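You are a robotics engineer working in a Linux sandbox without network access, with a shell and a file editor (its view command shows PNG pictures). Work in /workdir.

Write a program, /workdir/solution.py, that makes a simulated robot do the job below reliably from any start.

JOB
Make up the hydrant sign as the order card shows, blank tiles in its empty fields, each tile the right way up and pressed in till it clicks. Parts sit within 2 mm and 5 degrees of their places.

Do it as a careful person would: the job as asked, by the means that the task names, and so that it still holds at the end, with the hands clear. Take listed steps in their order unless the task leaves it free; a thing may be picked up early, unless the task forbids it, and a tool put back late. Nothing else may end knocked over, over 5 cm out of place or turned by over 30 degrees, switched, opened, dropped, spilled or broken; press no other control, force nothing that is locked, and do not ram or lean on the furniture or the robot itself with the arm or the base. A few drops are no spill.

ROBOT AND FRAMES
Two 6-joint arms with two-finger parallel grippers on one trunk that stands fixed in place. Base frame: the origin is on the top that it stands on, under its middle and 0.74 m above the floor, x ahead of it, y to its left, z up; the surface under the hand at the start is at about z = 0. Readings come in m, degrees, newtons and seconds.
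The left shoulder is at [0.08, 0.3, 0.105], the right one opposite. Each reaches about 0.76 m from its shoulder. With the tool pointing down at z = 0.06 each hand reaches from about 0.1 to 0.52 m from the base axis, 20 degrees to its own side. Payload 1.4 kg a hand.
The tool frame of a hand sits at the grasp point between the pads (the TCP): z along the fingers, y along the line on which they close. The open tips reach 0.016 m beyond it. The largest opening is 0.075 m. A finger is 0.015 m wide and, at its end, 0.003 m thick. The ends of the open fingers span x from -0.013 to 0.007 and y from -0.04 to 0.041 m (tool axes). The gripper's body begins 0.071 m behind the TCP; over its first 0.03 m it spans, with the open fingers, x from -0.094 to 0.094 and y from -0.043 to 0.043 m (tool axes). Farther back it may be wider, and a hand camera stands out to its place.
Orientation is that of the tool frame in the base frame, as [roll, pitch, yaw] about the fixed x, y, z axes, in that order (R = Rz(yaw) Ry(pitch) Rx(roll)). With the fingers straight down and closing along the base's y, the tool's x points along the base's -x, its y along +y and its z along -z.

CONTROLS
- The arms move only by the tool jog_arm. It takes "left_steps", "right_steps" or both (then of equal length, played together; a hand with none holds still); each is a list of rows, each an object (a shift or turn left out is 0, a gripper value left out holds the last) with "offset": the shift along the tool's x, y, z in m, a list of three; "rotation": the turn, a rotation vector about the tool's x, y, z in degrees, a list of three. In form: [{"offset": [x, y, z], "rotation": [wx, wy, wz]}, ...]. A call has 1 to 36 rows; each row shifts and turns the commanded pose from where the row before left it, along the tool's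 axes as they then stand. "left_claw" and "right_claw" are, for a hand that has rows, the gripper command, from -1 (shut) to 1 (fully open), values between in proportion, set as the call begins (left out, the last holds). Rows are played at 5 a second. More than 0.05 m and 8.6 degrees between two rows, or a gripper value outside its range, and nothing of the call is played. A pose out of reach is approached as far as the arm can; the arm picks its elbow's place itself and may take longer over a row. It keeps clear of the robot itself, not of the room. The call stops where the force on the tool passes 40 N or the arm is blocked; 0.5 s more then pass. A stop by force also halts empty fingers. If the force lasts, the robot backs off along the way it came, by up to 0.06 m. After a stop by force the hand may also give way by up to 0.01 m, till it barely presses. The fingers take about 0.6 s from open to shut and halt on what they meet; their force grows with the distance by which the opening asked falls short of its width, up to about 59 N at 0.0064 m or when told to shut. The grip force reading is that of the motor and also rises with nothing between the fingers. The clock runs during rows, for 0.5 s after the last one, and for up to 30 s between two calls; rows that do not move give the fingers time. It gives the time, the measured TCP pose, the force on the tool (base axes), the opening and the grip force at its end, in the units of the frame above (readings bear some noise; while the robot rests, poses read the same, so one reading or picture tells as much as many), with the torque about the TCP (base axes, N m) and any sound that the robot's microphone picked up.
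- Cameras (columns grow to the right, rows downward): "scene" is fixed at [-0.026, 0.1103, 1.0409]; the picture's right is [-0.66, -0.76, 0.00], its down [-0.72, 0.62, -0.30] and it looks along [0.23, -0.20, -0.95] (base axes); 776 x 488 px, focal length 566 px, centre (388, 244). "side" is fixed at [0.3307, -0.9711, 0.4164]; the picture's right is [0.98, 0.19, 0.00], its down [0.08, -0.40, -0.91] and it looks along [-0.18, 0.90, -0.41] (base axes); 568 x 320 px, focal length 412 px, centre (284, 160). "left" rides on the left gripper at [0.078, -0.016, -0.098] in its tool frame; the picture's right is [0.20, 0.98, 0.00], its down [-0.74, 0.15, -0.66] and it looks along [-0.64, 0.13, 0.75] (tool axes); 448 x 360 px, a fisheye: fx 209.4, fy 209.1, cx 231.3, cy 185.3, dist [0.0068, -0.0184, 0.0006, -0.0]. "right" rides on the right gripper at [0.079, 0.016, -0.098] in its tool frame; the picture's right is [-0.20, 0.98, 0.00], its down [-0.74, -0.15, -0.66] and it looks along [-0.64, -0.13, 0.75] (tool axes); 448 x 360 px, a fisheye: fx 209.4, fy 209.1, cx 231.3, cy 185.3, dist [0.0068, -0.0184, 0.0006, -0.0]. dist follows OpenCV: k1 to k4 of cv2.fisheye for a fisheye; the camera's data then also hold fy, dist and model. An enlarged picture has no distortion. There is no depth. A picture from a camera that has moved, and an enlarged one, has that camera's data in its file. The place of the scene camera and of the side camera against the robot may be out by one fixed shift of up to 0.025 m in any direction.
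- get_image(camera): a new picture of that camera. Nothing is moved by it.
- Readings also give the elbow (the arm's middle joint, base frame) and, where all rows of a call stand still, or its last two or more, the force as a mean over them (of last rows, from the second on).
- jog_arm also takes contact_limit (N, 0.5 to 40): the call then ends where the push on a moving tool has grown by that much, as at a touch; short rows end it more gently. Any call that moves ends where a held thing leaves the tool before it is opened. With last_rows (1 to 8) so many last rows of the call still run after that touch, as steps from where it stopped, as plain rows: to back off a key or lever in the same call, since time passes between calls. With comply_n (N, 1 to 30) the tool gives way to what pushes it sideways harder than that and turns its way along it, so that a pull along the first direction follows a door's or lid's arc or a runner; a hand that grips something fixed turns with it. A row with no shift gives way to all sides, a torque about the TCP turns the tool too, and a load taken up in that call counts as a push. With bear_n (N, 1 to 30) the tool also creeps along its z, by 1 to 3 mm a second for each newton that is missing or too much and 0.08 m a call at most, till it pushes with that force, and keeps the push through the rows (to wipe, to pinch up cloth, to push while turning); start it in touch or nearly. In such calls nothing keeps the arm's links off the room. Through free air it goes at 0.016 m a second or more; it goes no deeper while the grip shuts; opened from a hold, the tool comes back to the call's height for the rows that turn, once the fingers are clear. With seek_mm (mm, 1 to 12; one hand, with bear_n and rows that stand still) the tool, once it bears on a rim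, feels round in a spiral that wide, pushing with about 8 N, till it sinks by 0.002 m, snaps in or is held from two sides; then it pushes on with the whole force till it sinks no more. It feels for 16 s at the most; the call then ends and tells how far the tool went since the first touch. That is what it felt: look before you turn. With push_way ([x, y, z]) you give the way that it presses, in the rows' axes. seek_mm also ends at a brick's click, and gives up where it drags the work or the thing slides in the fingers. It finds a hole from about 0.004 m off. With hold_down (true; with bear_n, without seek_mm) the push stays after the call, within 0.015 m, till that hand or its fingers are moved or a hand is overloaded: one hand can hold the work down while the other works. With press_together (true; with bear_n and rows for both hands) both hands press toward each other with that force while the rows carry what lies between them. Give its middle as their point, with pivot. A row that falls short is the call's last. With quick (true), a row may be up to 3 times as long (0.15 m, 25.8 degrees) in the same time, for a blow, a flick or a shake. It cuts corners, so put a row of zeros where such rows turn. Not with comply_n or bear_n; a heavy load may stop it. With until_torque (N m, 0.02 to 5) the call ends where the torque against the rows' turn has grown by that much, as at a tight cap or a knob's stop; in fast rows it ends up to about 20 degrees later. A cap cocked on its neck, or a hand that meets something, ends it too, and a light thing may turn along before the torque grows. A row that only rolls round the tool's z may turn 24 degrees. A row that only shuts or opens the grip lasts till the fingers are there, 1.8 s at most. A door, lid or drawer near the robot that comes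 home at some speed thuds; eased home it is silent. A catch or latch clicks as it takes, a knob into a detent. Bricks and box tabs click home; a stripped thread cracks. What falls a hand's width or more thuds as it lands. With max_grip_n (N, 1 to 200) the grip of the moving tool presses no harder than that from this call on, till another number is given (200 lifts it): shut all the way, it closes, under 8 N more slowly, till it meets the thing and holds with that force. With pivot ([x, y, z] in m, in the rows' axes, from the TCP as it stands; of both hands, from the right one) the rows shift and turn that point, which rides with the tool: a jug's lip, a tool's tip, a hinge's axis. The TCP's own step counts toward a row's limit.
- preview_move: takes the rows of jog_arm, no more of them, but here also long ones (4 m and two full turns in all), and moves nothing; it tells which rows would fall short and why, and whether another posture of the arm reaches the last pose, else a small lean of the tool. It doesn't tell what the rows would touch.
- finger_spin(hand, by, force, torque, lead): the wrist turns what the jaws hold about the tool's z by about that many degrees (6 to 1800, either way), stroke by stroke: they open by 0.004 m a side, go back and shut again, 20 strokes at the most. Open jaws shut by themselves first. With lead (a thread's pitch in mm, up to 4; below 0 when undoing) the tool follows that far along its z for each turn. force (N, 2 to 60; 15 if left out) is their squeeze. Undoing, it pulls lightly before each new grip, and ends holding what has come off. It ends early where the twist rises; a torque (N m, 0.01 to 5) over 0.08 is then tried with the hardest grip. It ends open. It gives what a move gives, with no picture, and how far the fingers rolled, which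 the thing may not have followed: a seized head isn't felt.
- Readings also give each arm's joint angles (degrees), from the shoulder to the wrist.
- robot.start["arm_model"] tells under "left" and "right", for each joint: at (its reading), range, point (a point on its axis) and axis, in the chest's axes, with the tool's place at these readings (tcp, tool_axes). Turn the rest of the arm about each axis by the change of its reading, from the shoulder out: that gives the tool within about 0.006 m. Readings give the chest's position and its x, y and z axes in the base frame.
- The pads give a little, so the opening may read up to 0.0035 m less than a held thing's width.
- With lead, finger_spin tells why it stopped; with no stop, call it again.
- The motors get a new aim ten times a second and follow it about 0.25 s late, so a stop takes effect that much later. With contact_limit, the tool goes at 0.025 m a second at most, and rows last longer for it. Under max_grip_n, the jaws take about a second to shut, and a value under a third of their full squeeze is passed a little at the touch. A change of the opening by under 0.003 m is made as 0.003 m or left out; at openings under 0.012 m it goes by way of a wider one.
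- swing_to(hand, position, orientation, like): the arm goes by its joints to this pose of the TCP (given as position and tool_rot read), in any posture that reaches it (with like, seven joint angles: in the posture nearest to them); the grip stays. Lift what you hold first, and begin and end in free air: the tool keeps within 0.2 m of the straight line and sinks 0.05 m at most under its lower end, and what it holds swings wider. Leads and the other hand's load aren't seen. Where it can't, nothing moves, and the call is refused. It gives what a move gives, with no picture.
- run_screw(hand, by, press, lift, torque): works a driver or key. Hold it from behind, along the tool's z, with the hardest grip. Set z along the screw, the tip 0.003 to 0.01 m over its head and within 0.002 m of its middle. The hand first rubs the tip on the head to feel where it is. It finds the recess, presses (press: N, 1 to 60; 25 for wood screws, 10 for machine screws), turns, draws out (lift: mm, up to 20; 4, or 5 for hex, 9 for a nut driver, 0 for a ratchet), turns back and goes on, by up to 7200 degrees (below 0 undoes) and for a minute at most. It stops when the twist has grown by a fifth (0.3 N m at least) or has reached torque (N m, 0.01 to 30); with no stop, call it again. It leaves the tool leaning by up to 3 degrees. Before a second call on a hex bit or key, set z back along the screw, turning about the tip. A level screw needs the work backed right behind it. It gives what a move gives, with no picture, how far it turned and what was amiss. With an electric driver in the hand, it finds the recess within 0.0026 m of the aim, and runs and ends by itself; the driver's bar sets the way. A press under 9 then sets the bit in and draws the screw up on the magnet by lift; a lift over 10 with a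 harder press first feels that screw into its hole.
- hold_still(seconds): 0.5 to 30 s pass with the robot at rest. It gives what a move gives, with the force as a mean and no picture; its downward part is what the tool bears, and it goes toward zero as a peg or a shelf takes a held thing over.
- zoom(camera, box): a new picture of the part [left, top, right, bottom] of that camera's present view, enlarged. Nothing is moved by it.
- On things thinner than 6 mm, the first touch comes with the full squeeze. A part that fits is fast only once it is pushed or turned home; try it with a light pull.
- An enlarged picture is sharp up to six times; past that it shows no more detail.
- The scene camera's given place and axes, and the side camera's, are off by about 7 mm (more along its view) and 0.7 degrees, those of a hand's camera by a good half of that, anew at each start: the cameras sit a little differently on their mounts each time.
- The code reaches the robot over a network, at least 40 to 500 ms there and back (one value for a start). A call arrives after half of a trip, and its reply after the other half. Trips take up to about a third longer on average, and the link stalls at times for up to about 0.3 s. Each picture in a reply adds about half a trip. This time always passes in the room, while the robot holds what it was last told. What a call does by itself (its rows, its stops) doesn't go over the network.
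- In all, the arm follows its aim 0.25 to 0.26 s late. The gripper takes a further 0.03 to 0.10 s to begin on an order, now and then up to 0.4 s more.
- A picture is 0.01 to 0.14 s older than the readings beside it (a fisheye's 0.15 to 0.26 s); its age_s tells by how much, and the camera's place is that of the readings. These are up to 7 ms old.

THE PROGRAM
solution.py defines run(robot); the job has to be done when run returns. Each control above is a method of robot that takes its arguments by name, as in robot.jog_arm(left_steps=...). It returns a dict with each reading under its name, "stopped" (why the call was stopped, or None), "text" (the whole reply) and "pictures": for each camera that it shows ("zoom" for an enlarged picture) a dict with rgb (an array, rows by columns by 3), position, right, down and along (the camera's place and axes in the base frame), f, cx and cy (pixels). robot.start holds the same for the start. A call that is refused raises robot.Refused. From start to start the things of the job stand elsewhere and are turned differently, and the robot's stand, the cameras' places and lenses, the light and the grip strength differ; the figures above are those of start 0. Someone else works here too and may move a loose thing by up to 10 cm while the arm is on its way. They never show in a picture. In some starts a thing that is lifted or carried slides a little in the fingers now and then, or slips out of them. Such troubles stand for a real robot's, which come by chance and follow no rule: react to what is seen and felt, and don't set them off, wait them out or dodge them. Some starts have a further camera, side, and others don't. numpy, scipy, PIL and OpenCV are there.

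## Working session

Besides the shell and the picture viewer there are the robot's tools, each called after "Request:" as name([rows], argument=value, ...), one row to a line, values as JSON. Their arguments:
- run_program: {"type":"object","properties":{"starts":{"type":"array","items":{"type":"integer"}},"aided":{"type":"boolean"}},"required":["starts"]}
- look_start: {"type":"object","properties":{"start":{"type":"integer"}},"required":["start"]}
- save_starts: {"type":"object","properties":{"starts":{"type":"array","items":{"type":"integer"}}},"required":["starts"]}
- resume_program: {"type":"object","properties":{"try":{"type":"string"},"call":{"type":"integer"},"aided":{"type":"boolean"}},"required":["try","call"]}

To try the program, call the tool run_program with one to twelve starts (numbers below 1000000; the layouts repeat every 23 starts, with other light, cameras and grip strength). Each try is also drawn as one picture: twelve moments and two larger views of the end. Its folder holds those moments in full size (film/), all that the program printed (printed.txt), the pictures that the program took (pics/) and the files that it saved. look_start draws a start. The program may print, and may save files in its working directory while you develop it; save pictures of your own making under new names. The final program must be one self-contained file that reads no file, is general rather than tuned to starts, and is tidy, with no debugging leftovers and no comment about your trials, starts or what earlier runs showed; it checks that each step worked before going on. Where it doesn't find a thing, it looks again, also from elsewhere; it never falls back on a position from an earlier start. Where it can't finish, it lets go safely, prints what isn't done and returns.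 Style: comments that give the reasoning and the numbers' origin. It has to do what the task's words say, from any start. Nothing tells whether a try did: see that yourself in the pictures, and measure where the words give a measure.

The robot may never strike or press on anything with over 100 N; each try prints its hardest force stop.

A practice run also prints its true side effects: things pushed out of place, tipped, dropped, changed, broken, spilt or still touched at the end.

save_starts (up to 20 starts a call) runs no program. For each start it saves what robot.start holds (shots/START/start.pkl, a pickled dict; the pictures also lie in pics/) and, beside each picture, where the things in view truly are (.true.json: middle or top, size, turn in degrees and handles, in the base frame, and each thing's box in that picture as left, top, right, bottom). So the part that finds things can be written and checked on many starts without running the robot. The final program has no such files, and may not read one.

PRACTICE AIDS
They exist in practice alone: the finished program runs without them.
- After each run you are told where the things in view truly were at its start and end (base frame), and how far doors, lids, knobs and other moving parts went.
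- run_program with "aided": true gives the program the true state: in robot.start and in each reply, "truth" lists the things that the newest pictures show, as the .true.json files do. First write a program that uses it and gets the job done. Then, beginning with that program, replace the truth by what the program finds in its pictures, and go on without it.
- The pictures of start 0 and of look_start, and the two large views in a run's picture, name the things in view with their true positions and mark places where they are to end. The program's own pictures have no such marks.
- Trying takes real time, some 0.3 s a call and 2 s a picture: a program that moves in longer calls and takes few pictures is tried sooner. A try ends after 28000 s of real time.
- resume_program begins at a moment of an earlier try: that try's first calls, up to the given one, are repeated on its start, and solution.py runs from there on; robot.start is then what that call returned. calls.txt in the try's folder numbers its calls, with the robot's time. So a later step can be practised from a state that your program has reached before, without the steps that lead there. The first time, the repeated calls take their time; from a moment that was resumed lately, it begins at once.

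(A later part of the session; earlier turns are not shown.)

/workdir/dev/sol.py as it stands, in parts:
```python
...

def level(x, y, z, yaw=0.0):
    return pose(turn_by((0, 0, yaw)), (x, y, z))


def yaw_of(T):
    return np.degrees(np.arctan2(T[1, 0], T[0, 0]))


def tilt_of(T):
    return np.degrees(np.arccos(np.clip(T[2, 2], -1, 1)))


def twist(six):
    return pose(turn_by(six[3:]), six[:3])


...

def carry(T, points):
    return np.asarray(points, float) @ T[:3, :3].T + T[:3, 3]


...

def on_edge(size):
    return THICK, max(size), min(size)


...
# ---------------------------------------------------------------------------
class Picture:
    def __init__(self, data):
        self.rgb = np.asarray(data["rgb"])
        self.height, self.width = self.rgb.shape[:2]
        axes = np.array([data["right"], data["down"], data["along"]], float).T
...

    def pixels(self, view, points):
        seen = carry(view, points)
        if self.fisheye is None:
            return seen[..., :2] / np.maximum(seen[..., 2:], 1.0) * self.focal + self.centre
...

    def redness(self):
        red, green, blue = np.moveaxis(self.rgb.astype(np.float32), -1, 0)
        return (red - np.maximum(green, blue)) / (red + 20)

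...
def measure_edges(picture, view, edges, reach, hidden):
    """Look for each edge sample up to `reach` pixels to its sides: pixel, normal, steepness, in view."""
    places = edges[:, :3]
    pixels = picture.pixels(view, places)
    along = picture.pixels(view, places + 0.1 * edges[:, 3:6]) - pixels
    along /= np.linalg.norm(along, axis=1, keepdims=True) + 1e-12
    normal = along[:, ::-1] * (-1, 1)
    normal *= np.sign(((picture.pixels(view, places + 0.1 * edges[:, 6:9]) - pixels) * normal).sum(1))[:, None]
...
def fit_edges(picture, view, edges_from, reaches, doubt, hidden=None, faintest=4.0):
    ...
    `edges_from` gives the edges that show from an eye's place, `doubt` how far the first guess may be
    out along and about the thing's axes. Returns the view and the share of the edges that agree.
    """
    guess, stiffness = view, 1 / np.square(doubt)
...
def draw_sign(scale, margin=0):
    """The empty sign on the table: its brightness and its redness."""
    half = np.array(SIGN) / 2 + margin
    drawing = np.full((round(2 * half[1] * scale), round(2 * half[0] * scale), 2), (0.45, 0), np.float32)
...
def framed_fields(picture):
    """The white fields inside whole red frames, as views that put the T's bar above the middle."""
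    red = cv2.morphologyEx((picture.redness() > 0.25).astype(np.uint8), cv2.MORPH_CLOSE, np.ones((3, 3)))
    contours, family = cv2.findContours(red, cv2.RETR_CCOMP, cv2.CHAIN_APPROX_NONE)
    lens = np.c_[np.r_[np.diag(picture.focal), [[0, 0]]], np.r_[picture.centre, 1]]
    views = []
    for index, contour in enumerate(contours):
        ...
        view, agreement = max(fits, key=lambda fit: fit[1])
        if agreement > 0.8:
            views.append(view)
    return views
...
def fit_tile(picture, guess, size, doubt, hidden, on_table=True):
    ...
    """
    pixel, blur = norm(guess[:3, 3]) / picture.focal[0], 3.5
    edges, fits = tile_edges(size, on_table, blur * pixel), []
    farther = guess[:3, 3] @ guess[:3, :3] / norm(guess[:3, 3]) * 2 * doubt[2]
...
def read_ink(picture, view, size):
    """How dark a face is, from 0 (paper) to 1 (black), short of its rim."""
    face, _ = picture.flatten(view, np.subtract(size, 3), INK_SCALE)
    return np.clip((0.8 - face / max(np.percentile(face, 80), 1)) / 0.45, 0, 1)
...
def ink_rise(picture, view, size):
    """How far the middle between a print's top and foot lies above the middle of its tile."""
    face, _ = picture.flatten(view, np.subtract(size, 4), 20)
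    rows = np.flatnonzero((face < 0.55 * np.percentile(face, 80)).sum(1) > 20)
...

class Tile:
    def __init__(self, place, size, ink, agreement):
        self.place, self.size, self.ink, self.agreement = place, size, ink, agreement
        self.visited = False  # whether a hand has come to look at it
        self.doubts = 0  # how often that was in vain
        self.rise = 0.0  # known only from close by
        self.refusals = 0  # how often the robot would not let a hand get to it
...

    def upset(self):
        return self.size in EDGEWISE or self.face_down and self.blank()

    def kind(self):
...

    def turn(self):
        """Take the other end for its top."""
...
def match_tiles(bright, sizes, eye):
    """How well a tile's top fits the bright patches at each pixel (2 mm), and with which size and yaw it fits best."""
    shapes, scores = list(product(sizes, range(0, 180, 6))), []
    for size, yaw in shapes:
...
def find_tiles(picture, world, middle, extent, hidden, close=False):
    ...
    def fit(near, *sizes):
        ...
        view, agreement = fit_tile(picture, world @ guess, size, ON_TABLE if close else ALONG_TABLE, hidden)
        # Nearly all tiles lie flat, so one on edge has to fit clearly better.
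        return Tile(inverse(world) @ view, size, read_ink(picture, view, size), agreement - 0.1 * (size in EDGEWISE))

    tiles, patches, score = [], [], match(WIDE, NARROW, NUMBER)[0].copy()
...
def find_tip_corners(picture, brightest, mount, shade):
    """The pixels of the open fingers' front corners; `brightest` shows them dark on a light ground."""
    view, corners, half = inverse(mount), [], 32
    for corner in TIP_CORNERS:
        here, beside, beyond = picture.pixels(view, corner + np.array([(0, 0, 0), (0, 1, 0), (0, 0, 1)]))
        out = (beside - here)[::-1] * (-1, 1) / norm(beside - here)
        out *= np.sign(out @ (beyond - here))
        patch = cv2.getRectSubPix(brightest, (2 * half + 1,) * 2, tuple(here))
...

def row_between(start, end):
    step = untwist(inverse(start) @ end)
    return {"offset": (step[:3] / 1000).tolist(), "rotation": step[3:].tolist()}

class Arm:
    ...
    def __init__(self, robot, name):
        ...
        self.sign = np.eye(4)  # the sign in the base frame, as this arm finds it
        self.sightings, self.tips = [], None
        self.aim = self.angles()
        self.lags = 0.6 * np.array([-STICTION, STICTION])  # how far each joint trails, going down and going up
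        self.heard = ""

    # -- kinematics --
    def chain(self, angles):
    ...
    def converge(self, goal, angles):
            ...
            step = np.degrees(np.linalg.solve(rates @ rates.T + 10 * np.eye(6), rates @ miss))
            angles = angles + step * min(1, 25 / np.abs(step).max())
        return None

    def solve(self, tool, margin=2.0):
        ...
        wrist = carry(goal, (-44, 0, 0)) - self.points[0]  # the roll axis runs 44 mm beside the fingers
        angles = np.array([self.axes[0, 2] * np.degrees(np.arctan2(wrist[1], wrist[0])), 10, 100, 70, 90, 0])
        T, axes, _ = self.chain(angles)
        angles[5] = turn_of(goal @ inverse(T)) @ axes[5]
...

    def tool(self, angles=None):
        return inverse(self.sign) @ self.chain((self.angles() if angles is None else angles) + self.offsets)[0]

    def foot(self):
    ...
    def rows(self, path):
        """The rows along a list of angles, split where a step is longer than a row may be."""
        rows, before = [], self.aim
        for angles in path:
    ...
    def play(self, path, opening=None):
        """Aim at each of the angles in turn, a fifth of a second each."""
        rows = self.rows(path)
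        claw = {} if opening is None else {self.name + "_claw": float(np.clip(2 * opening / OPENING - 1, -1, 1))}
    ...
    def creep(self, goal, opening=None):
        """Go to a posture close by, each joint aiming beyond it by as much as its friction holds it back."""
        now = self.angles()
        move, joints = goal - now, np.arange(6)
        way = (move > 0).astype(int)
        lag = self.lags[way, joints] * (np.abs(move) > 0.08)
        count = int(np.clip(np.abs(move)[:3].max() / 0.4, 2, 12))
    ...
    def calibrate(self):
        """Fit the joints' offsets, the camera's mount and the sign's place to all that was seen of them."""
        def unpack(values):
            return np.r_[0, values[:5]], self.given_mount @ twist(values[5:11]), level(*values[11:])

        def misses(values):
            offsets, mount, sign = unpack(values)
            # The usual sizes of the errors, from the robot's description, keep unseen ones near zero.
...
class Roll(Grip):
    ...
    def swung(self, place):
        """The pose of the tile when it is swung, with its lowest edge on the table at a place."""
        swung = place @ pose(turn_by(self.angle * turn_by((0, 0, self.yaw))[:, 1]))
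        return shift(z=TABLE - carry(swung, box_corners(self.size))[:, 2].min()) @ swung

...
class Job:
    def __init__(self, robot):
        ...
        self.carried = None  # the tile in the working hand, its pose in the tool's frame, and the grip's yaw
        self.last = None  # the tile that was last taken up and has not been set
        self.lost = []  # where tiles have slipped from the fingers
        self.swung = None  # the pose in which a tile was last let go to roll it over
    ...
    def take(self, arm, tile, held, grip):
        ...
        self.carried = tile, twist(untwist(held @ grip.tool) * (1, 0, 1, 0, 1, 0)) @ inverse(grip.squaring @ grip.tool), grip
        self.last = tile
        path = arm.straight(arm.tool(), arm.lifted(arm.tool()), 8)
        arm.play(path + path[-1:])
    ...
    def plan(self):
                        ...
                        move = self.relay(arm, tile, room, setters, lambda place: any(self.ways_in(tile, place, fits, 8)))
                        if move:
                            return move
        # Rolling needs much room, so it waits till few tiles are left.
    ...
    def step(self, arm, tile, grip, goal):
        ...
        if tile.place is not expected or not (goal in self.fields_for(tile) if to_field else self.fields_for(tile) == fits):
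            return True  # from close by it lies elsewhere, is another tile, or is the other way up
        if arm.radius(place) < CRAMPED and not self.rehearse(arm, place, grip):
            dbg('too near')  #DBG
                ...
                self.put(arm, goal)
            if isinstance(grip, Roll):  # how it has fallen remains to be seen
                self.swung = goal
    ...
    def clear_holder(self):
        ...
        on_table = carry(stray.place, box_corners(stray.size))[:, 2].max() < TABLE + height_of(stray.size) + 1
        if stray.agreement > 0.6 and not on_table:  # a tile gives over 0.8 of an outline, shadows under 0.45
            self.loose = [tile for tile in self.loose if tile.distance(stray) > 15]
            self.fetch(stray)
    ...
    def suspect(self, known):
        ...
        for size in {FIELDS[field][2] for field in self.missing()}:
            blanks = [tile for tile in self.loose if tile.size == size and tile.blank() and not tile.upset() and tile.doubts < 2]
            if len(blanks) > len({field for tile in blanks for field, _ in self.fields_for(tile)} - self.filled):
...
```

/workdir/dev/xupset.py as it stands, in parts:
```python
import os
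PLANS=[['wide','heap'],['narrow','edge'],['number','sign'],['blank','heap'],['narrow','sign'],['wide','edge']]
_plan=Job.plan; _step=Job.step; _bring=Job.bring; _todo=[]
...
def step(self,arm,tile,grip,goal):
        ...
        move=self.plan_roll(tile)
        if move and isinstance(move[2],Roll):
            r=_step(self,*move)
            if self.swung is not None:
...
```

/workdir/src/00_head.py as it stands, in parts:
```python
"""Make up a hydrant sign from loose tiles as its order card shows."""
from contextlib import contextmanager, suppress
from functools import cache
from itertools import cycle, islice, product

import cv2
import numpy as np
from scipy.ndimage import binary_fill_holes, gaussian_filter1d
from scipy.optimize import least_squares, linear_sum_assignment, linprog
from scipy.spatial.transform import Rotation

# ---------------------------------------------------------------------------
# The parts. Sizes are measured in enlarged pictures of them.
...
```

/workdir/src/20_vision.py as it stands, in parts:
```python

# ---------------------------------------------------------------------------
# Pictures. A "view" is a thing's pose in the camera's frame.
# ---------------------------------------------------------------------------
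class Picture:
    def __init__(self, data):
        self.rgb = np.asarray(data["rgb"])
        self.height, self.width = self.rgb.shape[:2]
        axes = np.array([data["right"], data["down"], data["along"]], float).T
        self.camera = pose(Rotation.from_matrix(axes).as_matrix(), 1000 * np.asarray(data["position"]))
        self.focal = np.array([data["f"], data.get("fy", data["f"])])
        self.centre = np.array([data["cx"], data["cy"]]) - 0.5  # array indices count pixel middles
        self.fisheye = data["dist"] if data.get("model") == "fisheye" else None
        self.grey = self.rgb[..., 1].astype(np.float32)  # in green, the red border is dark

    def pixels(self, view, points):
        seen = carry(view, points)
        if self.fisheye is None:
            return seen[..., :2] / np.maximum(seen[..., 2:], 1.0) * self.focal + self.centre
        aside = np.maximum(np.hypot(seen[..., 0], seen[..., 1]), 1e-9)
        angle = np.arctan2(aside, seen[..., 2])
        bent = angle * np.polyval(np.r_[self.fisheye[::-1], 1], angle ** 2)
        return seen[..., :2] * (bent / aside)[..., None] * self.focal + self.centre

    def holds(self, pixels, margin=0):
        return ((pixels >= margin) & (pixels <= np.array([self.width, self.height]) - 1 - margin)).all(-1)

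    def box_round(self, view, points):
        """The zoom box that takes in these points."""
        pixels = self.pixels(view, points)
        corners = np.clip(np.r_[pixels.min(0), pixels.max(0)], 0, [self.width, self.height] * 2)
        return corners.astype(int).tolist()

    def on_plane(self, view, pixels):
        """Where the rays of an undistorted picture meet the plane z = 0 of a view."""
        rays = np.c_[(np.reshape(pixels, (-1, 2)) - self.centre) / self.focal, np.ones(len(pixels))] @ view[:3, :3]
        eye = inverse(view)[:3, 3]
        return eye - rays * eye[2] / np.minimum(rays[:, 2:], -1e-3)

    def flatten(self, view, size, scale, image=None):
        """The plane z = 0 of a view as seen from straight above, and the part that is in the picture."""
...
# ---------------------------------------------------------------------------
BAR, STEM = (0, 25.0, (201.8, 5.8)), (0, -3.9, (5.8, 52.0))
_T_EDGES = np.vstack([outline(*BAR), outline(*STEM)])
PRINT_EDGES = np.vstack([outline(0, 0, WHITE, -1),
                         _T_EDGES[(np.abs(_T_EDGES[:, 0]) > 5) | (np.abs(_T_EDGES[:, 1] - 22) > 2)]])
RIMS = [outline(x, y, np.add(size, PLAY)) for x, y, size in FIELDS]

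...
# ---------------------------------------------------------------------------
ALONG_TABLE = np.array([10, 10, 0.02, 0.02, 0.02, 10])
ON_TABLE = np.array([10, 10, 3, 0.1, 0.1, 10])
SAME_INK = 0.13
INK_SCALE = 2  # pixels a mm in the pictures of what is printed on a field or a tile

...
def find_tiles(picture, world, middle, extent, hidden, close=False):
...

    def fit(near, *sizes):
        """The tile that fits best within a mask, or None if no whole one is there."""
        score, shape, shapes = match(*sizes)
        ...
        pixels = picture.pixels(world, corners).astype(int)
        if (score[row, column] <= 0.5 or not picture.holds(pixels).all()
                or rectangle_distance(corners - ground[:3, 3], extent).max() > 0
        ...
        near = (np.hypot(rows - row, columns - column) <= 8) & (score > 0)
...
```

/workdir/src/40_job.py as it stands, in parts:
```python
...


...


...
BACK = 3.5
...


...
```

```bash
cd /workdir && python3 - <<'E'
import sys
sys.path.insert(0,'dev')
from ed import *
sub('src/20_vision.py',
('''        # Nearly all tiles lie flat, so one on edge has to fit clearly better.
        return Tile(inverse(world) @ view, size, read_ink(picture, view, size), agreement - 0.1 * (size in EDGEWISE))
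''','''        place = inverse(world) @ view
        # Nearly all tiles lie flat, so one on edge has to fit clearly better, and at its own height: an arm errs by 7 mm.
        if size in EDGEWISE:
            agreement -= 0.1 + 0.02 * max(abs(place[2, 3] - TABLE - height_of(size)) - 7, 0)
        return Tile(place, size, read_ink(picture, view, size), agreement)
'''))
sub('src/40_job.py',
('''        """The pose of the tile when it is swung, with its lowest edge on the table at a place."""''',
 '''        """The pose of the tile when it is swung over a place, 6 mm high: the leaning hand droops by up to 10."""'''),
('shift(z=TABLE - carry(swung','shift(z=TABLE + 6 - carry(swung'))
sub('src/50_handle.py',
('''        self.last = tile
''','''        self.last, tile.doubts = tile, 0
'''))
sub('src/60_plan.py',
('''            return True  # from close by it lies elsewhere, is another tile, or is the other way up
''','''            tile.doubts += 0.5  # from close by it lies elsewhere, is another tile, or is the other way up
            return True
'''),
('''            if isinstance(grip, Roll):  # how''','''            self.last = None
            if isinstance(grip, Roll):  # how'''),
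('''        if stray.agreement > 0.6 and not on_table:  # a tile gives over 0.8 of an outline, shadows under 0.45
''','''        missed = any(FIELDS[field][2] == stray.kind() for field in self.missing())
        # A tile gives over 0.8 of an outline, one beside the holder up to 0.65, and shadows under 0.45.
        if stray.agreement > (0.6 if missed else 0.75) and not on_table:
'''),
('and not tile.upset() and tile.doubts < 2]','and not tile.upset() and tile.doubts < 1]'))
sub('dev/xupset.py',("        if move and isinstance(move[2],Roll):\n","        if move:\n"),
("PLANS=[['wide','heap'],['narrow','edge'],['number','sign'],['blank','heap'],['narrow','sign'],['wide','edge']]","PLANS=[['wide','edge'],['narrow','heap'],['number','edge'],['number','heap'],['narrow','edge'],['blank','sign']]"))
E
python3 dev/build.py lib; cat > dev/t35.py <<'E'
import sys,glob
sys.path.insert(0,'dev')
from sol import *
d='runs/034_start67/'
job,_=restore(sorted(glob.glob(d+'c05*'))[0])
for f in ('r0601_tiles.pkl','r0607_tiles.pkl','r0580_tiles.pkl'):
    p,views=rawpic(d+f)
    print(f,len(views))
E
python3 dev/t35.py; python3 dev/mont.py view/m.jpg 3 0.6 runs/034_start67/o0601_tiles.jpg runs/034_start67/o0607_tiles.jpg runs/034_start68/o0329_tiles.jpg 2>&1 | tail -1; ls runs/034_start68/o03[23]*
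```

```text
r0601_tiles.pkl 3
r0607_tiles.pkl 2
r0580_tiles.pkl 1
AttributeError: 'NoneType' object has no attribute 'ndim'
runs/034_start68/o0320_survey.jpg
runs/034_start68/o0321_survey.jpg
runs/034_start68/o0322_glance.jpg
runs/034_start68/o0322_stray.jpg
runs/034_start68/o0328_tiles.jpg
runs/034_start68/o0332_search.jpg
runs/034_start68/o0337_tiles.jpg
```

```bash
cd /workdir && python3 dev/mont.py view/m.jpg 3 0.6 runs/034_start67/o0601_tiles.jpg runs/034_start67/o0607_tiles.jpg runs/034_start68/o0328_tiles.jpg runs/034_start68/o0332_search.jpg runs/034_start68/o0337_tiles.jpg runs/034_start63/o1447_tiles.jpg 2>&1 | tail -1; grep -E "^\[(328|337) " runs/034_start68/out.txt
```

```text
[328 502s] seen 0.86 [-4.4   0.56  1.4   0.    0.    0.1 ] (12.0, 38.0) rise 11.75
```

View /workdir/view/m.jpg

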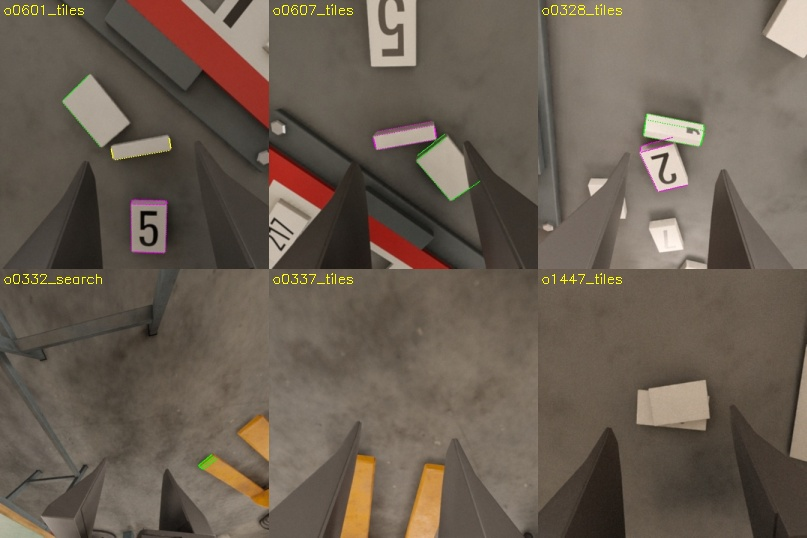

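```bash
cd /workdir && cp -r src src_034 && python3 - <<'E'
import sys
sys.path.insert(0,'dev')
from ed import *
between('src/00_head.py','"""Make up','from contextlib','''"""Make up a hydrant sign from loose tiles as its order card shows.

1. The scene camera finds the sign. Its middle is the origin of all places: x runs to the right of its
   print, y to the top, z up from its face. Lengths are in mm, angles in degrees.
2. The card is read as a picture of ink for each field, and the tiles are matched to these pictures.
3. The arms' readings are several degrees out, and a recess has only half a millimetre of play. So each
   arm first learns its own errors by looking at the sign, and its camera guides each pick and placing.
4. A tile is dipped into its recess by a corner, slid against two walls, levelled, and pressed till it
   snaps. One that no arm can take straight to its field is first laid where an arm can.
5. After a mishap the hand is emptied, all tiles are found anew, and the plan is made again.
"""
''')
between('src/00_head.py','# ---------------------------------------------------------------------------\n# The parts',None,'''# ---------------------------------------------------------------------------
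# The parts. Their sizes are measured in enlarged pictures of them.
# ---------------------------------------------------------------------------
SIGN = (250.0, 200.0)  # to the outside of the red border
WHITE = (214.0, 164.0)  # to its inside
BAR, STEM = (0, 25.0, (201.8, 5.8)), (0, -3.9, (5.8, 52.0))  # the middle and size of the black T's two strokes
SIGN_HEIGHT = 16.3  # of its face over the table
TABLE = -SIGN_HEIGHT
HOLDER = (292.0, 208.0)  # the plate that the sign is fixed on
STAND = [(HOLDER, -10.3), ((282.0, 62.0), 0.0), (SIGN, 0.0)]  # size and top of that plate, its clamps and the sign

WIDE, NARROW, NUMBER = (25.0, 38.0), (12.0, 38.0), (50.0, 24.0)  # tiles for a character, a comma, the sign's number
THICK = 9.0  # of every tile
ROUNDING = 0.6  # the radius of a tile's edges
EDGEWISE = {(THICK, max(size), min(size)): size for size in (WIDE, NARROW, NUMBER)}  # tiles standing on a long side

# The middle and tile of each field in reading order: four characters and the number, then three groups like "12,4".
FIELDS = [(x, 56.0, WIDE) for x in (-86.4, -49.4, -22.0, 5.4)] + [(72.0, 60.0, NUMBER)] + [
    (x + dx, y, size) for x, y in ((-53.8, -3.0), (53.8, -3.0), (0.0, -55.0))
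    for dx, size in ((-34.6, WIDE), (-7.2, WIDE), (13.7, NARROW), (34.6, WIDE))]
PLAY = 0.5  # a recess is so much larger than its tile
RECESS = 2.9  # so deep a tile sinks before it is pressed
PROUD = 5.0  # so far a tile stands out of the sign once it has snapped in

CARD_SCALE = 1.224  # of the sign as the card draws it
CARD_BOARD = (-210.0, 210.0, -131.0, 171.0)  # the card's left, right, bottom and top edge from that drawing's middle

# ---------------------------------------------------------------------------
# The robot
# ---------------------------------------------------------------------------
TIPS, OPENING = 16.0, 75.0  # the fingertips beyond the TCP and their largest opening, from the robot's description
# The open fingers' front corners as the hand's camera sees them: rounded off, so a little short of the given ends.
TIP_CORNERS = np.array([(7.0, side * 38.7, TIPS - 1.8) for side in (-1, 1)])
FOOT_PLATE = (72.0, 200.0), 20.0  # size and height of the plate under each arm, from the scene camera's picture
STIFFNESS = np.array([80.0, 80.0, 80.0, 10.0, 10.0, 10.0])  # N m a radian: each joint's torque over its lag
STICTION = np.array([0.5, 0.9, 0.8, 0.6, 0.3, 0.5])  # how far short of its aim each joint comes to rest at most
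CRAMPED = 150.0  # nearer than this to its arm's axis, a hand that rises meets the shoulder
ELBOW_ROOM = 210.0  # beyond this it can also roll, with its 94 mm of rack behind and the camera in front
''')
sub('src/20_vision.py',
('BAR, STEM = (0, 25.0, (201.8, 5.8)), (0, -3.9, (5.8, 52.0))\n_T_EDGES = np.vstack([outline(*BAR), outline(*STEM)])\nPRINT_EDGES = np.vstack([outline(0, 0, WHITE, -1),\n                         _T_EDGES[(np.abs(_T_EDGES[:, 0]) > 5) | (np.abs(_T_EDGES[:, 1] - 22) > 2)]])\n',
 'T_EDGES = np.vstack([outline(*BAR), outline(*STEM)])\nT_JOINT = (np.abs(T_EDGES[:, 0]) <= 5) & (np.abs(T_EDGES[:, 1] - 22) <= 2)  # no edge shows where the strokes meet\nPRINT_EDGES = np.vstack([outline(0, 0, WHITE, -1), T_EDGES[~T_JOINT]])\n'),
('''ALONG_TABLE = np.array([10, 10, 0.02, 0.02, 0.02, 10])
ON_TABLE = np.array([10, 10, 3, 0.1, 0.1, 10])
SAME_INK = 0.13
''','''# Doubts for `fit_edges`. A tile on the table may shift and turn; from close by its size also tells its height.
ALONG_TABLE = np.array([10, 10, 0.02, 0.02, 0.02, 10])
ON_TABLE = np.array([10, 10, 3, 0.1, 0.1, 10])
SAME_INK = 0.13  # between the ink distance of like characters (up to 0.04) and that of unlike ones (from 0.18)
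'''),
('''        place = inverse(world) @ view
        # Nearly all''','''        place, colour = inverse(world) @ view, picture.flatten(view, size, 1, picture.rgb)[0].mean((0, 1))
        if colour.min() < 0.55 * colour.max():
            return None  # more colour than any lamp gives to white: something on the floor
        # Nearly all'''))
sub('src/40_job.py',
('''FINGER_GAP = 5.5
BACK = 3.5
ELBOW_ROOM = 210.0
ASTRAY = 30.0
POISED = 18.0
REFUSALS = 20


''',''),
('''clear of the scene camera's sight


def pointing_down''','''clear of the scene camera's sight

GRIP = 4.7  # the fingertips over a held tile's foot: they clear the sign by 1.8 mm when it lies in its recess
TRAVEL = 28.0  # the fingertips over the sign on the way: a held tile, a set one, 10 mm of sag and 8 to spare
POISED = 2 * THICK  # the last descent to a tile starts so high that every joint breaks loose from its friction
FINGER_GAP = 5.5  # between an open finger and its tile: 2.5 mm of the hand's error and 3 of the gripper's step
BACK = 3.5  # a tile dips in so far from the recess's walls: the hand is placed to 2 mm, and sways on the way down
ASTRAY = 30.0  # a tile farther than this from where it is expected has been moved: the cameras err by less
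REFUSALS = 20  # so many grips the robot may refuse before a tile counts as out of reach


def pointing_down'''))
E
python3 dev/build.py final && awk 'length>120' solution.py | wc -l && awk 'length>130' solution.py | wc -l; wc -l solution.py; python3 -c "import black" ; python3 -c "import pycodestyle"; python3 dev/build.py lib; python3 dev/t33.py 'runs/034_start6[13]' 8
```

```text
48
6
1839 solution.py
034_start61 8 pics 5.1s old 23 new 23 | edge 0076:9x38x12(333,203)0.75 | patches 
034_start63 8 pics 4.3s old 27 new 27 | edge  | patches Traceback (most recent call last):
  File "<string>", line 1, in <module>
    import black
ModuleNotFoundError: No module named 'black'
Traceback (most recent call last):
  File "<string>", line 1, in <module>
    import pycodestyle
ModuleNotFoundError: No module named 'pycodestyle'
```

```bash
cd /workdir && cat > dev/t35.py <<'E'
import sys,glob
sys.path.insert(0,'dev')
from sol import *
d='runs/034_start61/'
job,_=restore(sorted(glob.glob(d+'c*prep*'))[0])
for t in job.loose: print(t.size,t.place[:2,3].round(),round(t.agreement,2),t.visited,job.fields_for(t))
p,views=rawpic(d+'r0076_survey.pkl')
x,y=p.pixels(job.scene_view,[(-270,17,-5)])[0].astype(int); print(x,y,p.width,p.height)
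im=cv2.imread(d+'o0076_survey.jpg')
cv2.imwrite('view/m.jpg',cv2.resize(im[max(0,y-90):y+90,max(0,x-120):x+120],None,fx=3,fy=3))
E
python3 dev/t35.py; awk '/^\[82 /{f=1} f' runs/034_start61/out.txt | head -12 | cut -c1-200
```

```text
(25.0, 38.0) [-179.   40.] 1.0 True [(16, 180)]
(25.0, 38.0) [-240.   76.] 1.0 True [(9, 0), (9, 180), (10, 0), (10, 180), (12, 0), (12, 180), (13, 0), (13, 180)]
(25.0, 38.0) [-196.  -49.] 1.0 True [(6, 0)]
(25.0, 38.0) [-348.   65.] 1.0 True [(9, 0), (9, 180), (10, 0), (10, 180), (12, 0), (12, 180), (13, 0), (13, 180)]
(25.0, 38.0) [-220. -175.] 1.0 True [(9, 0), (9, 180), (10, 0), (10, 180), (12, 0), (12, 180), (13, 0), (13, 180)]
(25.0, 38.0) [179. -24.] 1.0 True [(9, 0), (9, 180), (10, 0), (10, 180), (12, 0), (12, 180), (13, 0), (13, 180)]
(25.0, 38.0) [215.  57.] 1.0 True [(2, 0)]
(12.0, 38.0) [290. -44.] 1.0 True [(7, 180), (15, 180)]
(25.0, 38.0) [-124. -188.] 1.0 True [(3, 0)]
(12.0, 38.0) [  74. -234.] 1.0 True [(11, 0), (11, 180)]
(25.0, 38.0) [ 277. -100.] 0.98 True [(0, 180)]
(50.0, 24.0) [300. 157.] 0.98 True [(4, 0)]
(25.0, 38.0) [-300.  -61.] 0.98 True [(1, 180), (5, 180)]
(12.0, 38.0) [-414.  -60.] 0.96 True [(7, 0), (15, 0)]
(25.0, 38.0) [291.  87.] 0.85 True [(1, 0), (5, 0)]
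(25.0, 38.0) [238. -25.] 0.78 True [(8, 0)]
(25.0, 38.0) [-278.   22.] 0.75 True [(14, 180)]
(12.0, 38.0) [-826. -336.] 0.72 True [(11, 0), (11, 180)]
510 309 776 488
[82 107s] survey [((9.0, 38.0, 12.0), array([-270.,   17.]), np.float64(0.75))]
[83 107s] loose 17 {14}
[89 122s] INSPECT left (12.0, 38.0) [-826.29 -335.76   -7.3     0.      0.     54.5 ]
[178 274s] INSPECT left (25.0, 38.0) [-178.65   39.98   -7.3    -0.     -0.    174.45]
[182 282s] seen 1.0 [ 1.62 -2.15 -1.08  0.    0.02  0.1 ] (25.0, 38.0) rise -0.12
[183 282s] INSPECT left (25.0, 38.0) [-240.27   75.99   -7.3     0.     -0.      4.56]
[187 291s] seen 1.0 [ 0.71  1.94 -2.16  0.    0.04  0.17] (25.0, 38.0) rise 0.0
[188 291s] INSPECT left (25.0, 38.0) [-195.81  -48.69   -7.3     0.     -0.      0.57]
[193 305s] seen 1.0 [-1.2   2.19 -0.91 -0.   -0.02 -0.06] (25.0, 38.0) rise 0.12
[194 305s] INSPECT left (25.0, 38.0) [-348.02   65.45   -7.3     0.      0.     27.81]
[199 319s] seen 1.0 [ 1.11  3.06 -2.67  0.    0.04  0.26] (25.0, 38.0) rise 0.0
[200 319s] INSPECT left (25.0, 38.0) [-220.38 -175.     -7.3    -0.     -0.    168.24]
```

View /workdir/view/m.jpg

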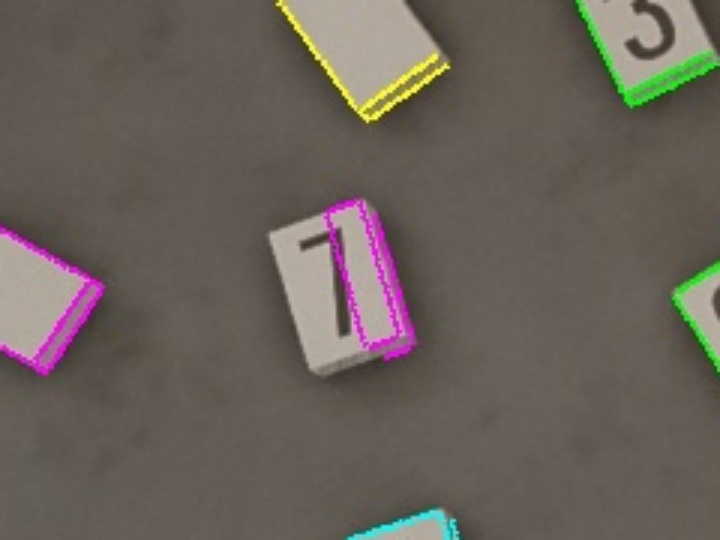

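```bash
cd /workdir && python3 - <<'E'
import sys
sys.path.insert(0,'dev')
from ed import *
sub('src/20_vision.py',
('''    def fit(near, *sizes):
        """The tile that fits best within a mask, or None if no whole one is there."""''','''    def fit(near, least, *sizes):
        """The tile that fits best within a mask, or None if no whole one with the least score is there."""'''),
('if (score[row, column] <= 0.5 or','if (score[row, column] <= least or'),
('''        score[near] = 0
        tile = fit(near, WIDE, NARROW, NUMBER)
''','''        as_good = max(score.max() - 0.15, 0.5)  # half of a flat tile may have the edges of a standing one, but not its patch
        score[near] = 0
        tile = fit(near, 0.5, WIDE, NARROW, NUMBER)
'''),
('[fit(near, size) for size in EDGEWISE]','[fit(near, as_good, size) for size in EDGEWISE]'))
E
python3 dev/build.py lib; python3 dev/t33.py 'runs/034_start6[147]' 60
```

```text
034_start61 60 pics 32.6s old 91 new 91 | edge 0312:9x38x12(300,376)0.86 0513:9x38x12(300,376)0.86 0539:9x38x12(300,376)0.86 0978:9x38x12(300,377)0.88 | patches 
034_start64 60 pics 29.5s old 99 new 99 | edge 0286:9x38x25(188,115)0.90 0650:9x38x25(188,115)0.90 0651:9x38x25(350,180)0.90 1016:9x38x25(350,180)0.90 | patches 0107:12x38(39,-11)0.31 0286:12x38(41,-6)0.28 0650:12x38(39,-11)0.41 1015:12x38(41,-6)0.28 1128:12x38(41,-5)0.29 1188:12x38(41,-6)0.29 1230:12x38(41,-6)0.30
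034_start67 27 pics 14.4s old 68 new 68 | edge 0341:9x38x12(352,-204)0.88 0342:9x38x12(352,-204)0.88 0511:9x38x25(303,184)0.89 0513:9x38x12(352,-204)0.88 0514:9x38x12(352,-204)0.88 0514:9x38x25(303,184)0.89 | patches 
```

```bash
cd /workdir && for f in src/*.py; do awk -v f=$f 'length>120 && !/#DBG/ {print substr(f,5,2) ":" NR ": " $0}' $f; done
```

```text
20:258:             view, agreement = fit_edges(picture, view, edges, np.maximum(np.divide(reaches, pixel), blur), freedom, hidden)
20:368:         # Nearly all tiles lie flat, so one on edge has to fit clearly better, and at its own height: an arm errs by 7 mm.
20:377:         as_good = max(score.max() - 0.15, 0.5)  # half of a flat tile may have the edges of a standing one, but not its patch
20:380:         if tile and all(rectangle_distance((inverse(other.place) @ tile.place)[:3, 3], other.size) > 3 for other in tiles):
20:382:                 tile = max(filter(None, [tile] + [fit(near, as_good, size) for size in EDGEWISE]), key=lambda rival: rival.agreement)
20:412:             score = score + cv2.filter2D(fresh.astype(np.float32), -1, kernel / kernel.sum() / 2, borderType=cv2.BORDER_CONSTANT)
20:417:     place = ground @ level((column + margin + 0.5) / scale - extent[0] / 2, extent[1] / 2 - (row + margin + 0.5) / scale, 0, 4 * step)
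30:108:         """The readings for a tool pose. Far out the wrist does not bend enough, so there the fingers point a little outward."""
30:242:         """The fingers' ends, their roots and the racks between them, as bodies that hide things in the camera's picture."""
30:266:         start = np.r_[self.offsets[1:], untwist(inverse(self.given_mount) @ self.mount), self.sign[:3, 3], yaw_of(self.sign)]
40:84:     return 0 <= other < len(FIELDS) and 0 <= field < len(FIELDS) and norm(np.subtract(FIELDS[field][:2], FIELDS[other][:2])) < 30
40:124:         return [(shift(z=top), size) for size, top in STAND] + [(seat(field), FIELDS[field][2]) for field in self.filled]
40:129:         hollows = [(shift(x, y, -RECESS), np.add(size, PLAY)) for field, (x, y, size) in enumerate(FIELDS) if field not in self.filled]
40:221:         """Find the sign with the scene camera or else with a hand's. From here on its middle is the origin of all places."""
40:321:             old.distance(tile) < 12 and abs(np.sin(np.radians(yaw_of(old.place) - yaw_of(tile.place)))) < 0.25 for tile in tiles)]
40:345:         """Look for missing tiles with the hands' cameras: among those with an unclear print, then all over the table."""
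40:355:                 found, _ = find_tiles(picture, world, middle, (440, 440), picture.cover(arm.fingers() + self.standing(world), 4))
40:395:         for x, y, tips, turn in ((30, -10, 55, 45), (30, -10, 45, 90), (60, 40, 30, 0), (-10, 40, 30, 0), (-60, -50, 30, 0),
40:396:                                  (60, -50, 30, 0), (20, -20, 35, -35), (30, 0, 30, 130), (80, 0, 30, 45), (50, -30, 30, 20)):
40:398:         for out, height, spin in ((420, 110, 0), (470, 70, 30), (470, 70, -30), (350, 120, 0), (500, 60, 0), (420, 80, 40),
50:53:         self.carried = tile, twist(untwist(held @ grip.tool) * (1, 0, 1, 0, 1, 0)) @ inverse(grip.squaring @ grip.tool), grip
50:117:         ways = sorted((turn_by((0, 0, heading))[:, 0] for heading in range(0, 360, 20)), key=lambda way: -way[:2] @ free)
50:124:             if all(self.can_grip(arm, tile, place, rake, 2) for place in (start, end, ahead)) and self.rehearse(arm, start, rake):
50:147:             tiles = [(view @ seat(field), box_corners((*np.add(FIELDS[field][2], 2), PROUD + 1), 1)) for field in self.filled]
50:151:                 view, agreement = fit_edges(picture, view, sign_edges(self.filled), reaches, np.repeat((10, tilt), 3), hidden)
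50:184:             path = [aim(tipped(field, way, BACK, min(depth, 2)), down=min(down, (depth + 7) / 2)) for depth in range(-5, 10, 2)]
50:186:             path += [aim(tipped(field, way, 0, 2), push, down) for push in ((2, 5), (4, 3), (6, 1), (6, 1), (4, 4), (1, 6), (1, 6))]
50:187:             path += [aim(tipped(field, way, 0, 2 + share, 1 - share), (2, 2), down + 2 * share) for share in (0.25, 0.5, 0.75, 1, 1)]
50:210:         arm.play([aim(PROUD + 10)] * 3 + [aim(PROUD + 7), aim(PROUD + 4, 1), aim(PROUD + 2, 3)] + [aim(PROUD + 1, 4)] * 2, 0)
60:15:             may_wait(other, field) for other in (field - 1, field + 1) if touching(field, other) and other not in self.filled)]
60:21:             fits[row] = [tile.upset() and size == tile.kind() for _, _, size in FIELDS]  # it may be any tile of its size
60:48:                 ways = [(arm.name, yaw, way) for arm, yaw, way in product(self.arms, (0, 180), product((1, -1), repeat=2))
60:50:                             tipped(field, np.array(way), 0, 0, share) @ Grip(FIELDS[field][2], yaw, 0, lean).tool, 12), 4)
60:65:         return self.corners_for(arm, field, yaw) and not self.has_failed(arm, seat(field) @ self.grip_for(field, yaw).tool)
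60:91:         """A grip for this arm, and a place to lay a tile that will do for one of the takers, even if it lies 10 degrees off."""
60:125:                         move = self.relay(arm, tile, room, setters, lambda place: any(self.ways_in(tile, place, fits, 8)))
60:133:         """The arms and grips that can roll a tile at a place. One that was just stood up has to go on the same way round."""
60:145:             # With the camera toward the arm's foot the swung hand points outward, and the wrist is far from the shoulder.
60:178:         if tile.place is not expected or not (goal in self.fields_for(tile) if to_field else self.fields_for(tile) == fits):
60:185:         if not (to_field or self.rehearse(arm, goal @ grip.squaring, grip)):  # from here, it is the way the tile would go
60:227:                 self.bring(arm, next(place for place in places if self.rehearse(arm, place, grip)) @ inverse(grip.squaring))
60:229:             self.put(arm, shift(z=self.heights(carry(here, box_corners(tile.size))).max() - TABLE) @ lying(tile.size, here))
60:270:         """A blank too many, where a printed tile is missing, is that tile's back: the one that lies where none did before."""
60:272:             blanks = [tile for tile in self.loose if tile.size == size and tile.blank() and not tile.upset() and tile.doubts < 1]
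60:287:         """Rake a tile that no grip takes out of its corner, or one that fell on another off it. Returns whether a hand did."""
60:289:         strokes = [(tile, THICK / 2) for tile in stuck if norm(self.free_places(tile, tile.place[:3, 3])[0] - tile.place[:2, 3]) > 20]
60:291:             height = THICK + 3 - 3 * (self.strokes % 3)  # the first stroke passes over flat tiles, the next ones go lower
60:293:             strokes += [(heap, height) for heap in heaps if any(norm(heap.place[:2, 3] - spot) < 150 for spot in self.lost)]
60:341:             print(f"Not done: fields {sorted(field + 1 for field in wrong)}, counted in reading order, are not as the card shows.")
```

```bash
cd /workdir && python3 - <<'E'
import sys
sys.path.insert(0,'dev')
from ed import *
sub('src/10_geom.py',
('''def level(x, y, z, yaw=0.0):
''','''def level(x, y, z, yaw=0.0):
    """A pose that is turned about the upright alone."""
'''),
('''def tilt_of(T):''','''def heading(way):
    """The yaw of a direction."""
    return np.degrees(np.arctan2(way[1], way[0]))


def tilt_of(T):'''),
('''def yaw_of(T):
    return np.degrees(np.arctan2(T[1, 0], T[0, 0]))


def heading(way):
    """The yaw of a direction."""
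    return np.degrees(np.arctan2(way[1], way[0]))
''','''def heading(way):
    """The yaw of a direction."""
    return np.degrees(np.arctan2(way[1], way[0]))


def yaw_of(T):
    return heading(T[:, 0])
'''),
('''def twist(six):
''','''def twist(six):
    """The pose of a shift and a rotation vector."""
'''),
('''def carry(T, points):
''','''def carry(T, points):
    """Points of a pose's own frame in the frame that the pose is given in."""
'''),
('''def on_edge(size):
''','''def on_edge(size):
    """The size of a tile that stands on a long side."""
'''))

sub('src/20_vision.py',
('''class Picture:
    def __init__''','''class Picture:
    """A camera's picture with its lens and its given pose."""

    def __init__'''),
('''    def pixels(self, view, points):
''','''    def pixels(self, view, points):
        """Where points of a thing show; for a fisheye by OpenCV's formula."""
'''),
('''    def redness(self):
''','''    def redness(self):
        """Near 0 for white and grey, well over a half for the sign's border; the 20 stills the grain in the dark."""
'''),
('''    """Look for each edge sample up to `reach` pixels to its sides: pixel, normal, steepness, in view."""
''','''    """Look for each edge sample up to `reach` pixels to its sides: pixel, normal, steepness, in view.

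    The profile across the edge is a mean of five lines, against grain. Of two like steps in it the
    nearer wins, and a parabola through three samples places that to a fraction of a pixel.
    """
'''),
('''    out along and about the thing's axes. Returns the view and the share of the edges that agree.
''','''    out along and about the thing's axes. A step under `faintest` grey levels a pixel is taken for grain.
    Returns the view and the share of the edges that agree.
'''),
('''    """The empty sign on the table: its brightness and its redness."""
''','''    """The empty sign on the table: each part's brightness as a share of its white's, and its redness."""
'''),
('''    """The white fields inside whole red frames, as views that put the T's bar above the middle."""
''','''    """The white fields inside whole red frames, as views that put the T's bar above the middle.

    The sign's field fills some 10000 pixels of the scene camera; gaps under 1500 are between other red things.
    """
'''),
('''        if agreement > 0.8:
            views.append(view)''','''        if agreement > 0.8:  # the frame alone is under two thirds of the edges, so the T is there as well
            views.append(view)'''),
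('''    pixel, blur = norm(guess[:3, 3]) / picture.focal[0], 3.5
''','''    pixel, blur = norm(guess[:3, 3]) / picture.focal[0], 3.5  # in mm; an edge's width in pixels of a soft lens
'''),
('''            view, agreement = fit_edges(picture, view, edges, np.maximum(np.divide(reaches, pixel), blur), freedom, hidden)
''','''            reaches = np.maximum(np.divide(reaches, pixel), blur)
            view, agreement = fit_edges(picture, view, edges, reaches, freedom, hidden)
'''),
('''    """How dark a face is, from 0 (paper) to 1 (black), short of its rim."""
''','''    """How dark a face is short of its rim: 0 down to 80 % of its white, so that shade is no ink, and 1 from 35 %."""
'''),
('''    """How far the middle between a print's top and foot lies above the middle of its tile."""
''','''    """How far the middle between a print's top and foot lies above the middle of its tile; read at 20 pixels a mm."""
'''),
('''class Tile:
    def __init__''','''class Tile:
    """A loose tile, as far as it is known."""

    def __init__'''),
('''        self.doubts = 0  # how often that was in vain
''','''        self.doubts = 0  # how often that was in vain; from 2 on, the tile is left out of the plan
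'''),
('''    def upset(self):
''','''    def upset(self):
        """Whether it has to be rolled over before it can be set."""
'''),
('''    """How well a tile's top fits the bright patches at each pixel (2 mm), and with which size and yaw it fits best."""
''','''    """How well a tile fits the bright patches at each pixel (2 mm), and with which size and yaw it fits best.

    The score is the bright share of its top less that of a ring of 4 mm round it: 1 for a tile on its own.
    """
'''),
('''        # Nearly all tiles lie flat, so one on edge has to fit clearly better, and at its own height: an arm errs by 7 mm.
        if size in EDGEWISE:
''','''        if size in EDGEWISE:  # rare, so it has to fit clearly better, and at its own height: an arm errs by 7 mm
'''),
('''        as_good = max(score.max() - 0.15, 0.5)  # half of a flat tile may have the edges of a standing one, but not its patch
''','''        # Half of a flat tile may have the edges of a standing one, but not its score.
        as_good = max(score.max() - 0.15, 0.5)
'''),
('''        if tile and all(rectangle_distance((inverse(other.place) @ tile.place)[:3, 3], other.size) > 3 for other in tiles):
            if tile.agreement < 0.9:
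                tile = max(filter(None, [tile] + [fit(near, as_good, size) for size in EDGEWISE]), key=lambda rival: rival.agreement)
            (tiles if tile.agreement > 0.7 else patches).append(tile)
''','''        if tile is None or any(other.covers(tile.place) for other in tiles):
            continue
        if tile.agreement < 0.9:
            rivals = [tile] + [fit(near, as_good, size) for size in EDGEWISE]
            tile = max(filter(None, rivals), key=lambda rival: rival.agreement)
        (tiles if tile.agreement > 0.7 else patches).append(tile)  # one side in four may be lost in shade
'''),
('''    def turn(self):''','''    def covers(self, place):
        """Whether a place is too near to be another tile's middle: that keeps half a tile's thickness away."""
        return rectangle_distance((inverse(self.place) @ place)[:3, 3], self.size) <= 3

    def turn(self):'''),
('''            score = score + cv2.filter2D(fresh.astype(np.float32), -1, kernel / kernel.sum() / 2, borderType=cv2.BORDER_CONSTANT)
''','''            kernel /= 2 * kernel.sum()
            score = score + cv2.filter2D(fresh.astype(np.float32), -1, kernel, borderType=cv2.BORDER_CONSTANT)
'''),
('''    place = ground @ level((column + margin + 0.5) / scale - extent[0] / 2, extent[1] / 2 - (row + margin + 0.5) / scale, 0, 4 * step)
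''','''    right, down = (np.array([column, row]) + margin + 0.5) / scale - extent / 2
    place = ground @ level(right, -down, 0, 4 * step)
'''))

sub('src/30_arm.py',
('''    """The pixels of the open fingers' front corners; `brightest` shows them dark on a light ground."""
''','''    """The pixels of the open fingers' front corners; `brightest` shows them dark on a light ground.

    Each is the point of the dark patch that lies farthest out, taken in a fivefold enlargement.
    `shade` says where between dark (0) and light (1) the patch ends.
    """
'''),
('''def row_between(start, end):
''','''def row_between(start, end):
    """The row of jog_arm from one tool pose to another."""
'''),
('''        self.sightings, self.tips = [], None
        self.aim = self.angles()
''','''        self.sightings = []  # readings, each with the view of the sign that the camera then had
        self.tips = None  # a picture of the hand's camera, and the pixels of TIP_CORNERS in it
        self.aim = self.angles()  # what the motors were last told
'''),
('''        self.heard = ""

''','''        self.heard = ""  # the sounds in the replies to this arm's moves

'''),
('''            angles = angles + step * min(1, 25 / np.abs(step).max())
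''','''            angles = angles + step * min(1, 25 / np.abs(step).max())  # longer steps overshoot
'''),
('''        angles = np.array([self.axes[0, 2] * np.degrees(np.arctan2(wrist[1], wrist[0])), 10, 100, 70, 90, 0])
''','''        angles = np.array([self.axes[0, 2] * heading(wrist), 10, 100, 70, 90, 0])  # elbow up and hand down
'''),
('''        """The readings for a tool pose. Far out the wrist does not bend enough, so there the fingers point a little outward."""
''','''        """The readings for a tool pose. Far out the wrist does not bend enough, so the fingers may point outward."""
'''),
('''    def tool(self, angles=None):
''','''    def tool(self, angles=None):
        """The tool's pose at some readings, or else at the present ones."""
'''),
('''        """The rows along a list of angles, split where a step is longer than a row may be."""
''','''        """The rows along a list of angles, split to stay under the 50 mm and 8.6 degrees that a row may have."""
'''),
('''        """Aim at each of the angles in turn, a fifth of a second each."""
''','''        """Aim at each of the angles in turn, a fifth of a second each. Returns whether the arm got to the end."""
'''),
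('''        """Go to a posture close by, each joint aiming beyond it by as much as its friction holds it back."""
''','''        """Go to a posture close by, each joint aiming beyond it by as much as its friction holds it back.

        That changes with the load, so every joint that has clearly moved corrects its own estimate.
        """
'''),
('''        """The fingers' ends, their roots and the racks between them, as bodies that hide things in the camera's picture."""
''','''        """The fingers' ends, their roots and the racks between them, as bodies in the camera's picture."""
'''),
('''        start = np.r_[self.offsets[1:], untwist(inverse(self.given_mount) @ self.mount), self.sign[:3, 3], yaw_of(self.sign)]
        fit = least_squares(misses, start, diff_step=1e-4, x_scale=1.0, jac=lambda values: np.array(
            [misses(values + 0.01 * unit) - misses(values) for unit in np.eye(len(values))]).T / 0.01, max_nfev=12)
''','''        def slopes(values):
            here = misses(values)
            return np.array([misses(values + 0.01 * unit) - here for unit in np.eye(len(values))]).T / 0.01

        mounting = untwist(inverse(self.given_mount) @ self.mount)
        start = np.r_[self.offsets[1:], mounting, self.sign[:3, 3], yaw_of(self.sign)]
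        fit = least_squares(misses, start, jac=slopes, x_scale=1.0, max_nfev=12)
'''),
('''        """Fit the joints' offsets, the camera's mount and the sign's place to all that was seen of them."""
''','''        """Fit the joints' offsets, the camera's mount and the sign's place to all that was seen of them.

        The first joint gets no offset: it would only turn the sign's place about the arm's foot. Each miss
        counts in units of its scatter: 0.6 mm and 0.15 degrees for a view, 0.15 pixels for a fingertip.
        """
'''))
E
python3 dev/build.py lib; python3 - <<'E'
import sys
sys.path.insert(0,'/workdir/dev')
from sol import *
print(len(outline(0,0,WHITE))/len(PRINT_EDGES))
import glob
p=loadpic('/workdir/start0/pics/000_scene')
for v in framed_fields(p):
    px=p.pixels(v,box_corners(WHITE)[:4]); print(cv2.contourArea(px.astype(np.float32)))
    b=p.pixels(v,[(116,0,0),(0,91,0),(0,-91,0),(30,-20,0)]).astype(int); print(p.redness()[b[:,1],b[:,0]])
E
```

```text
0.6
9186.002653573407
[0.62 0.6  0.55 0.04]
```

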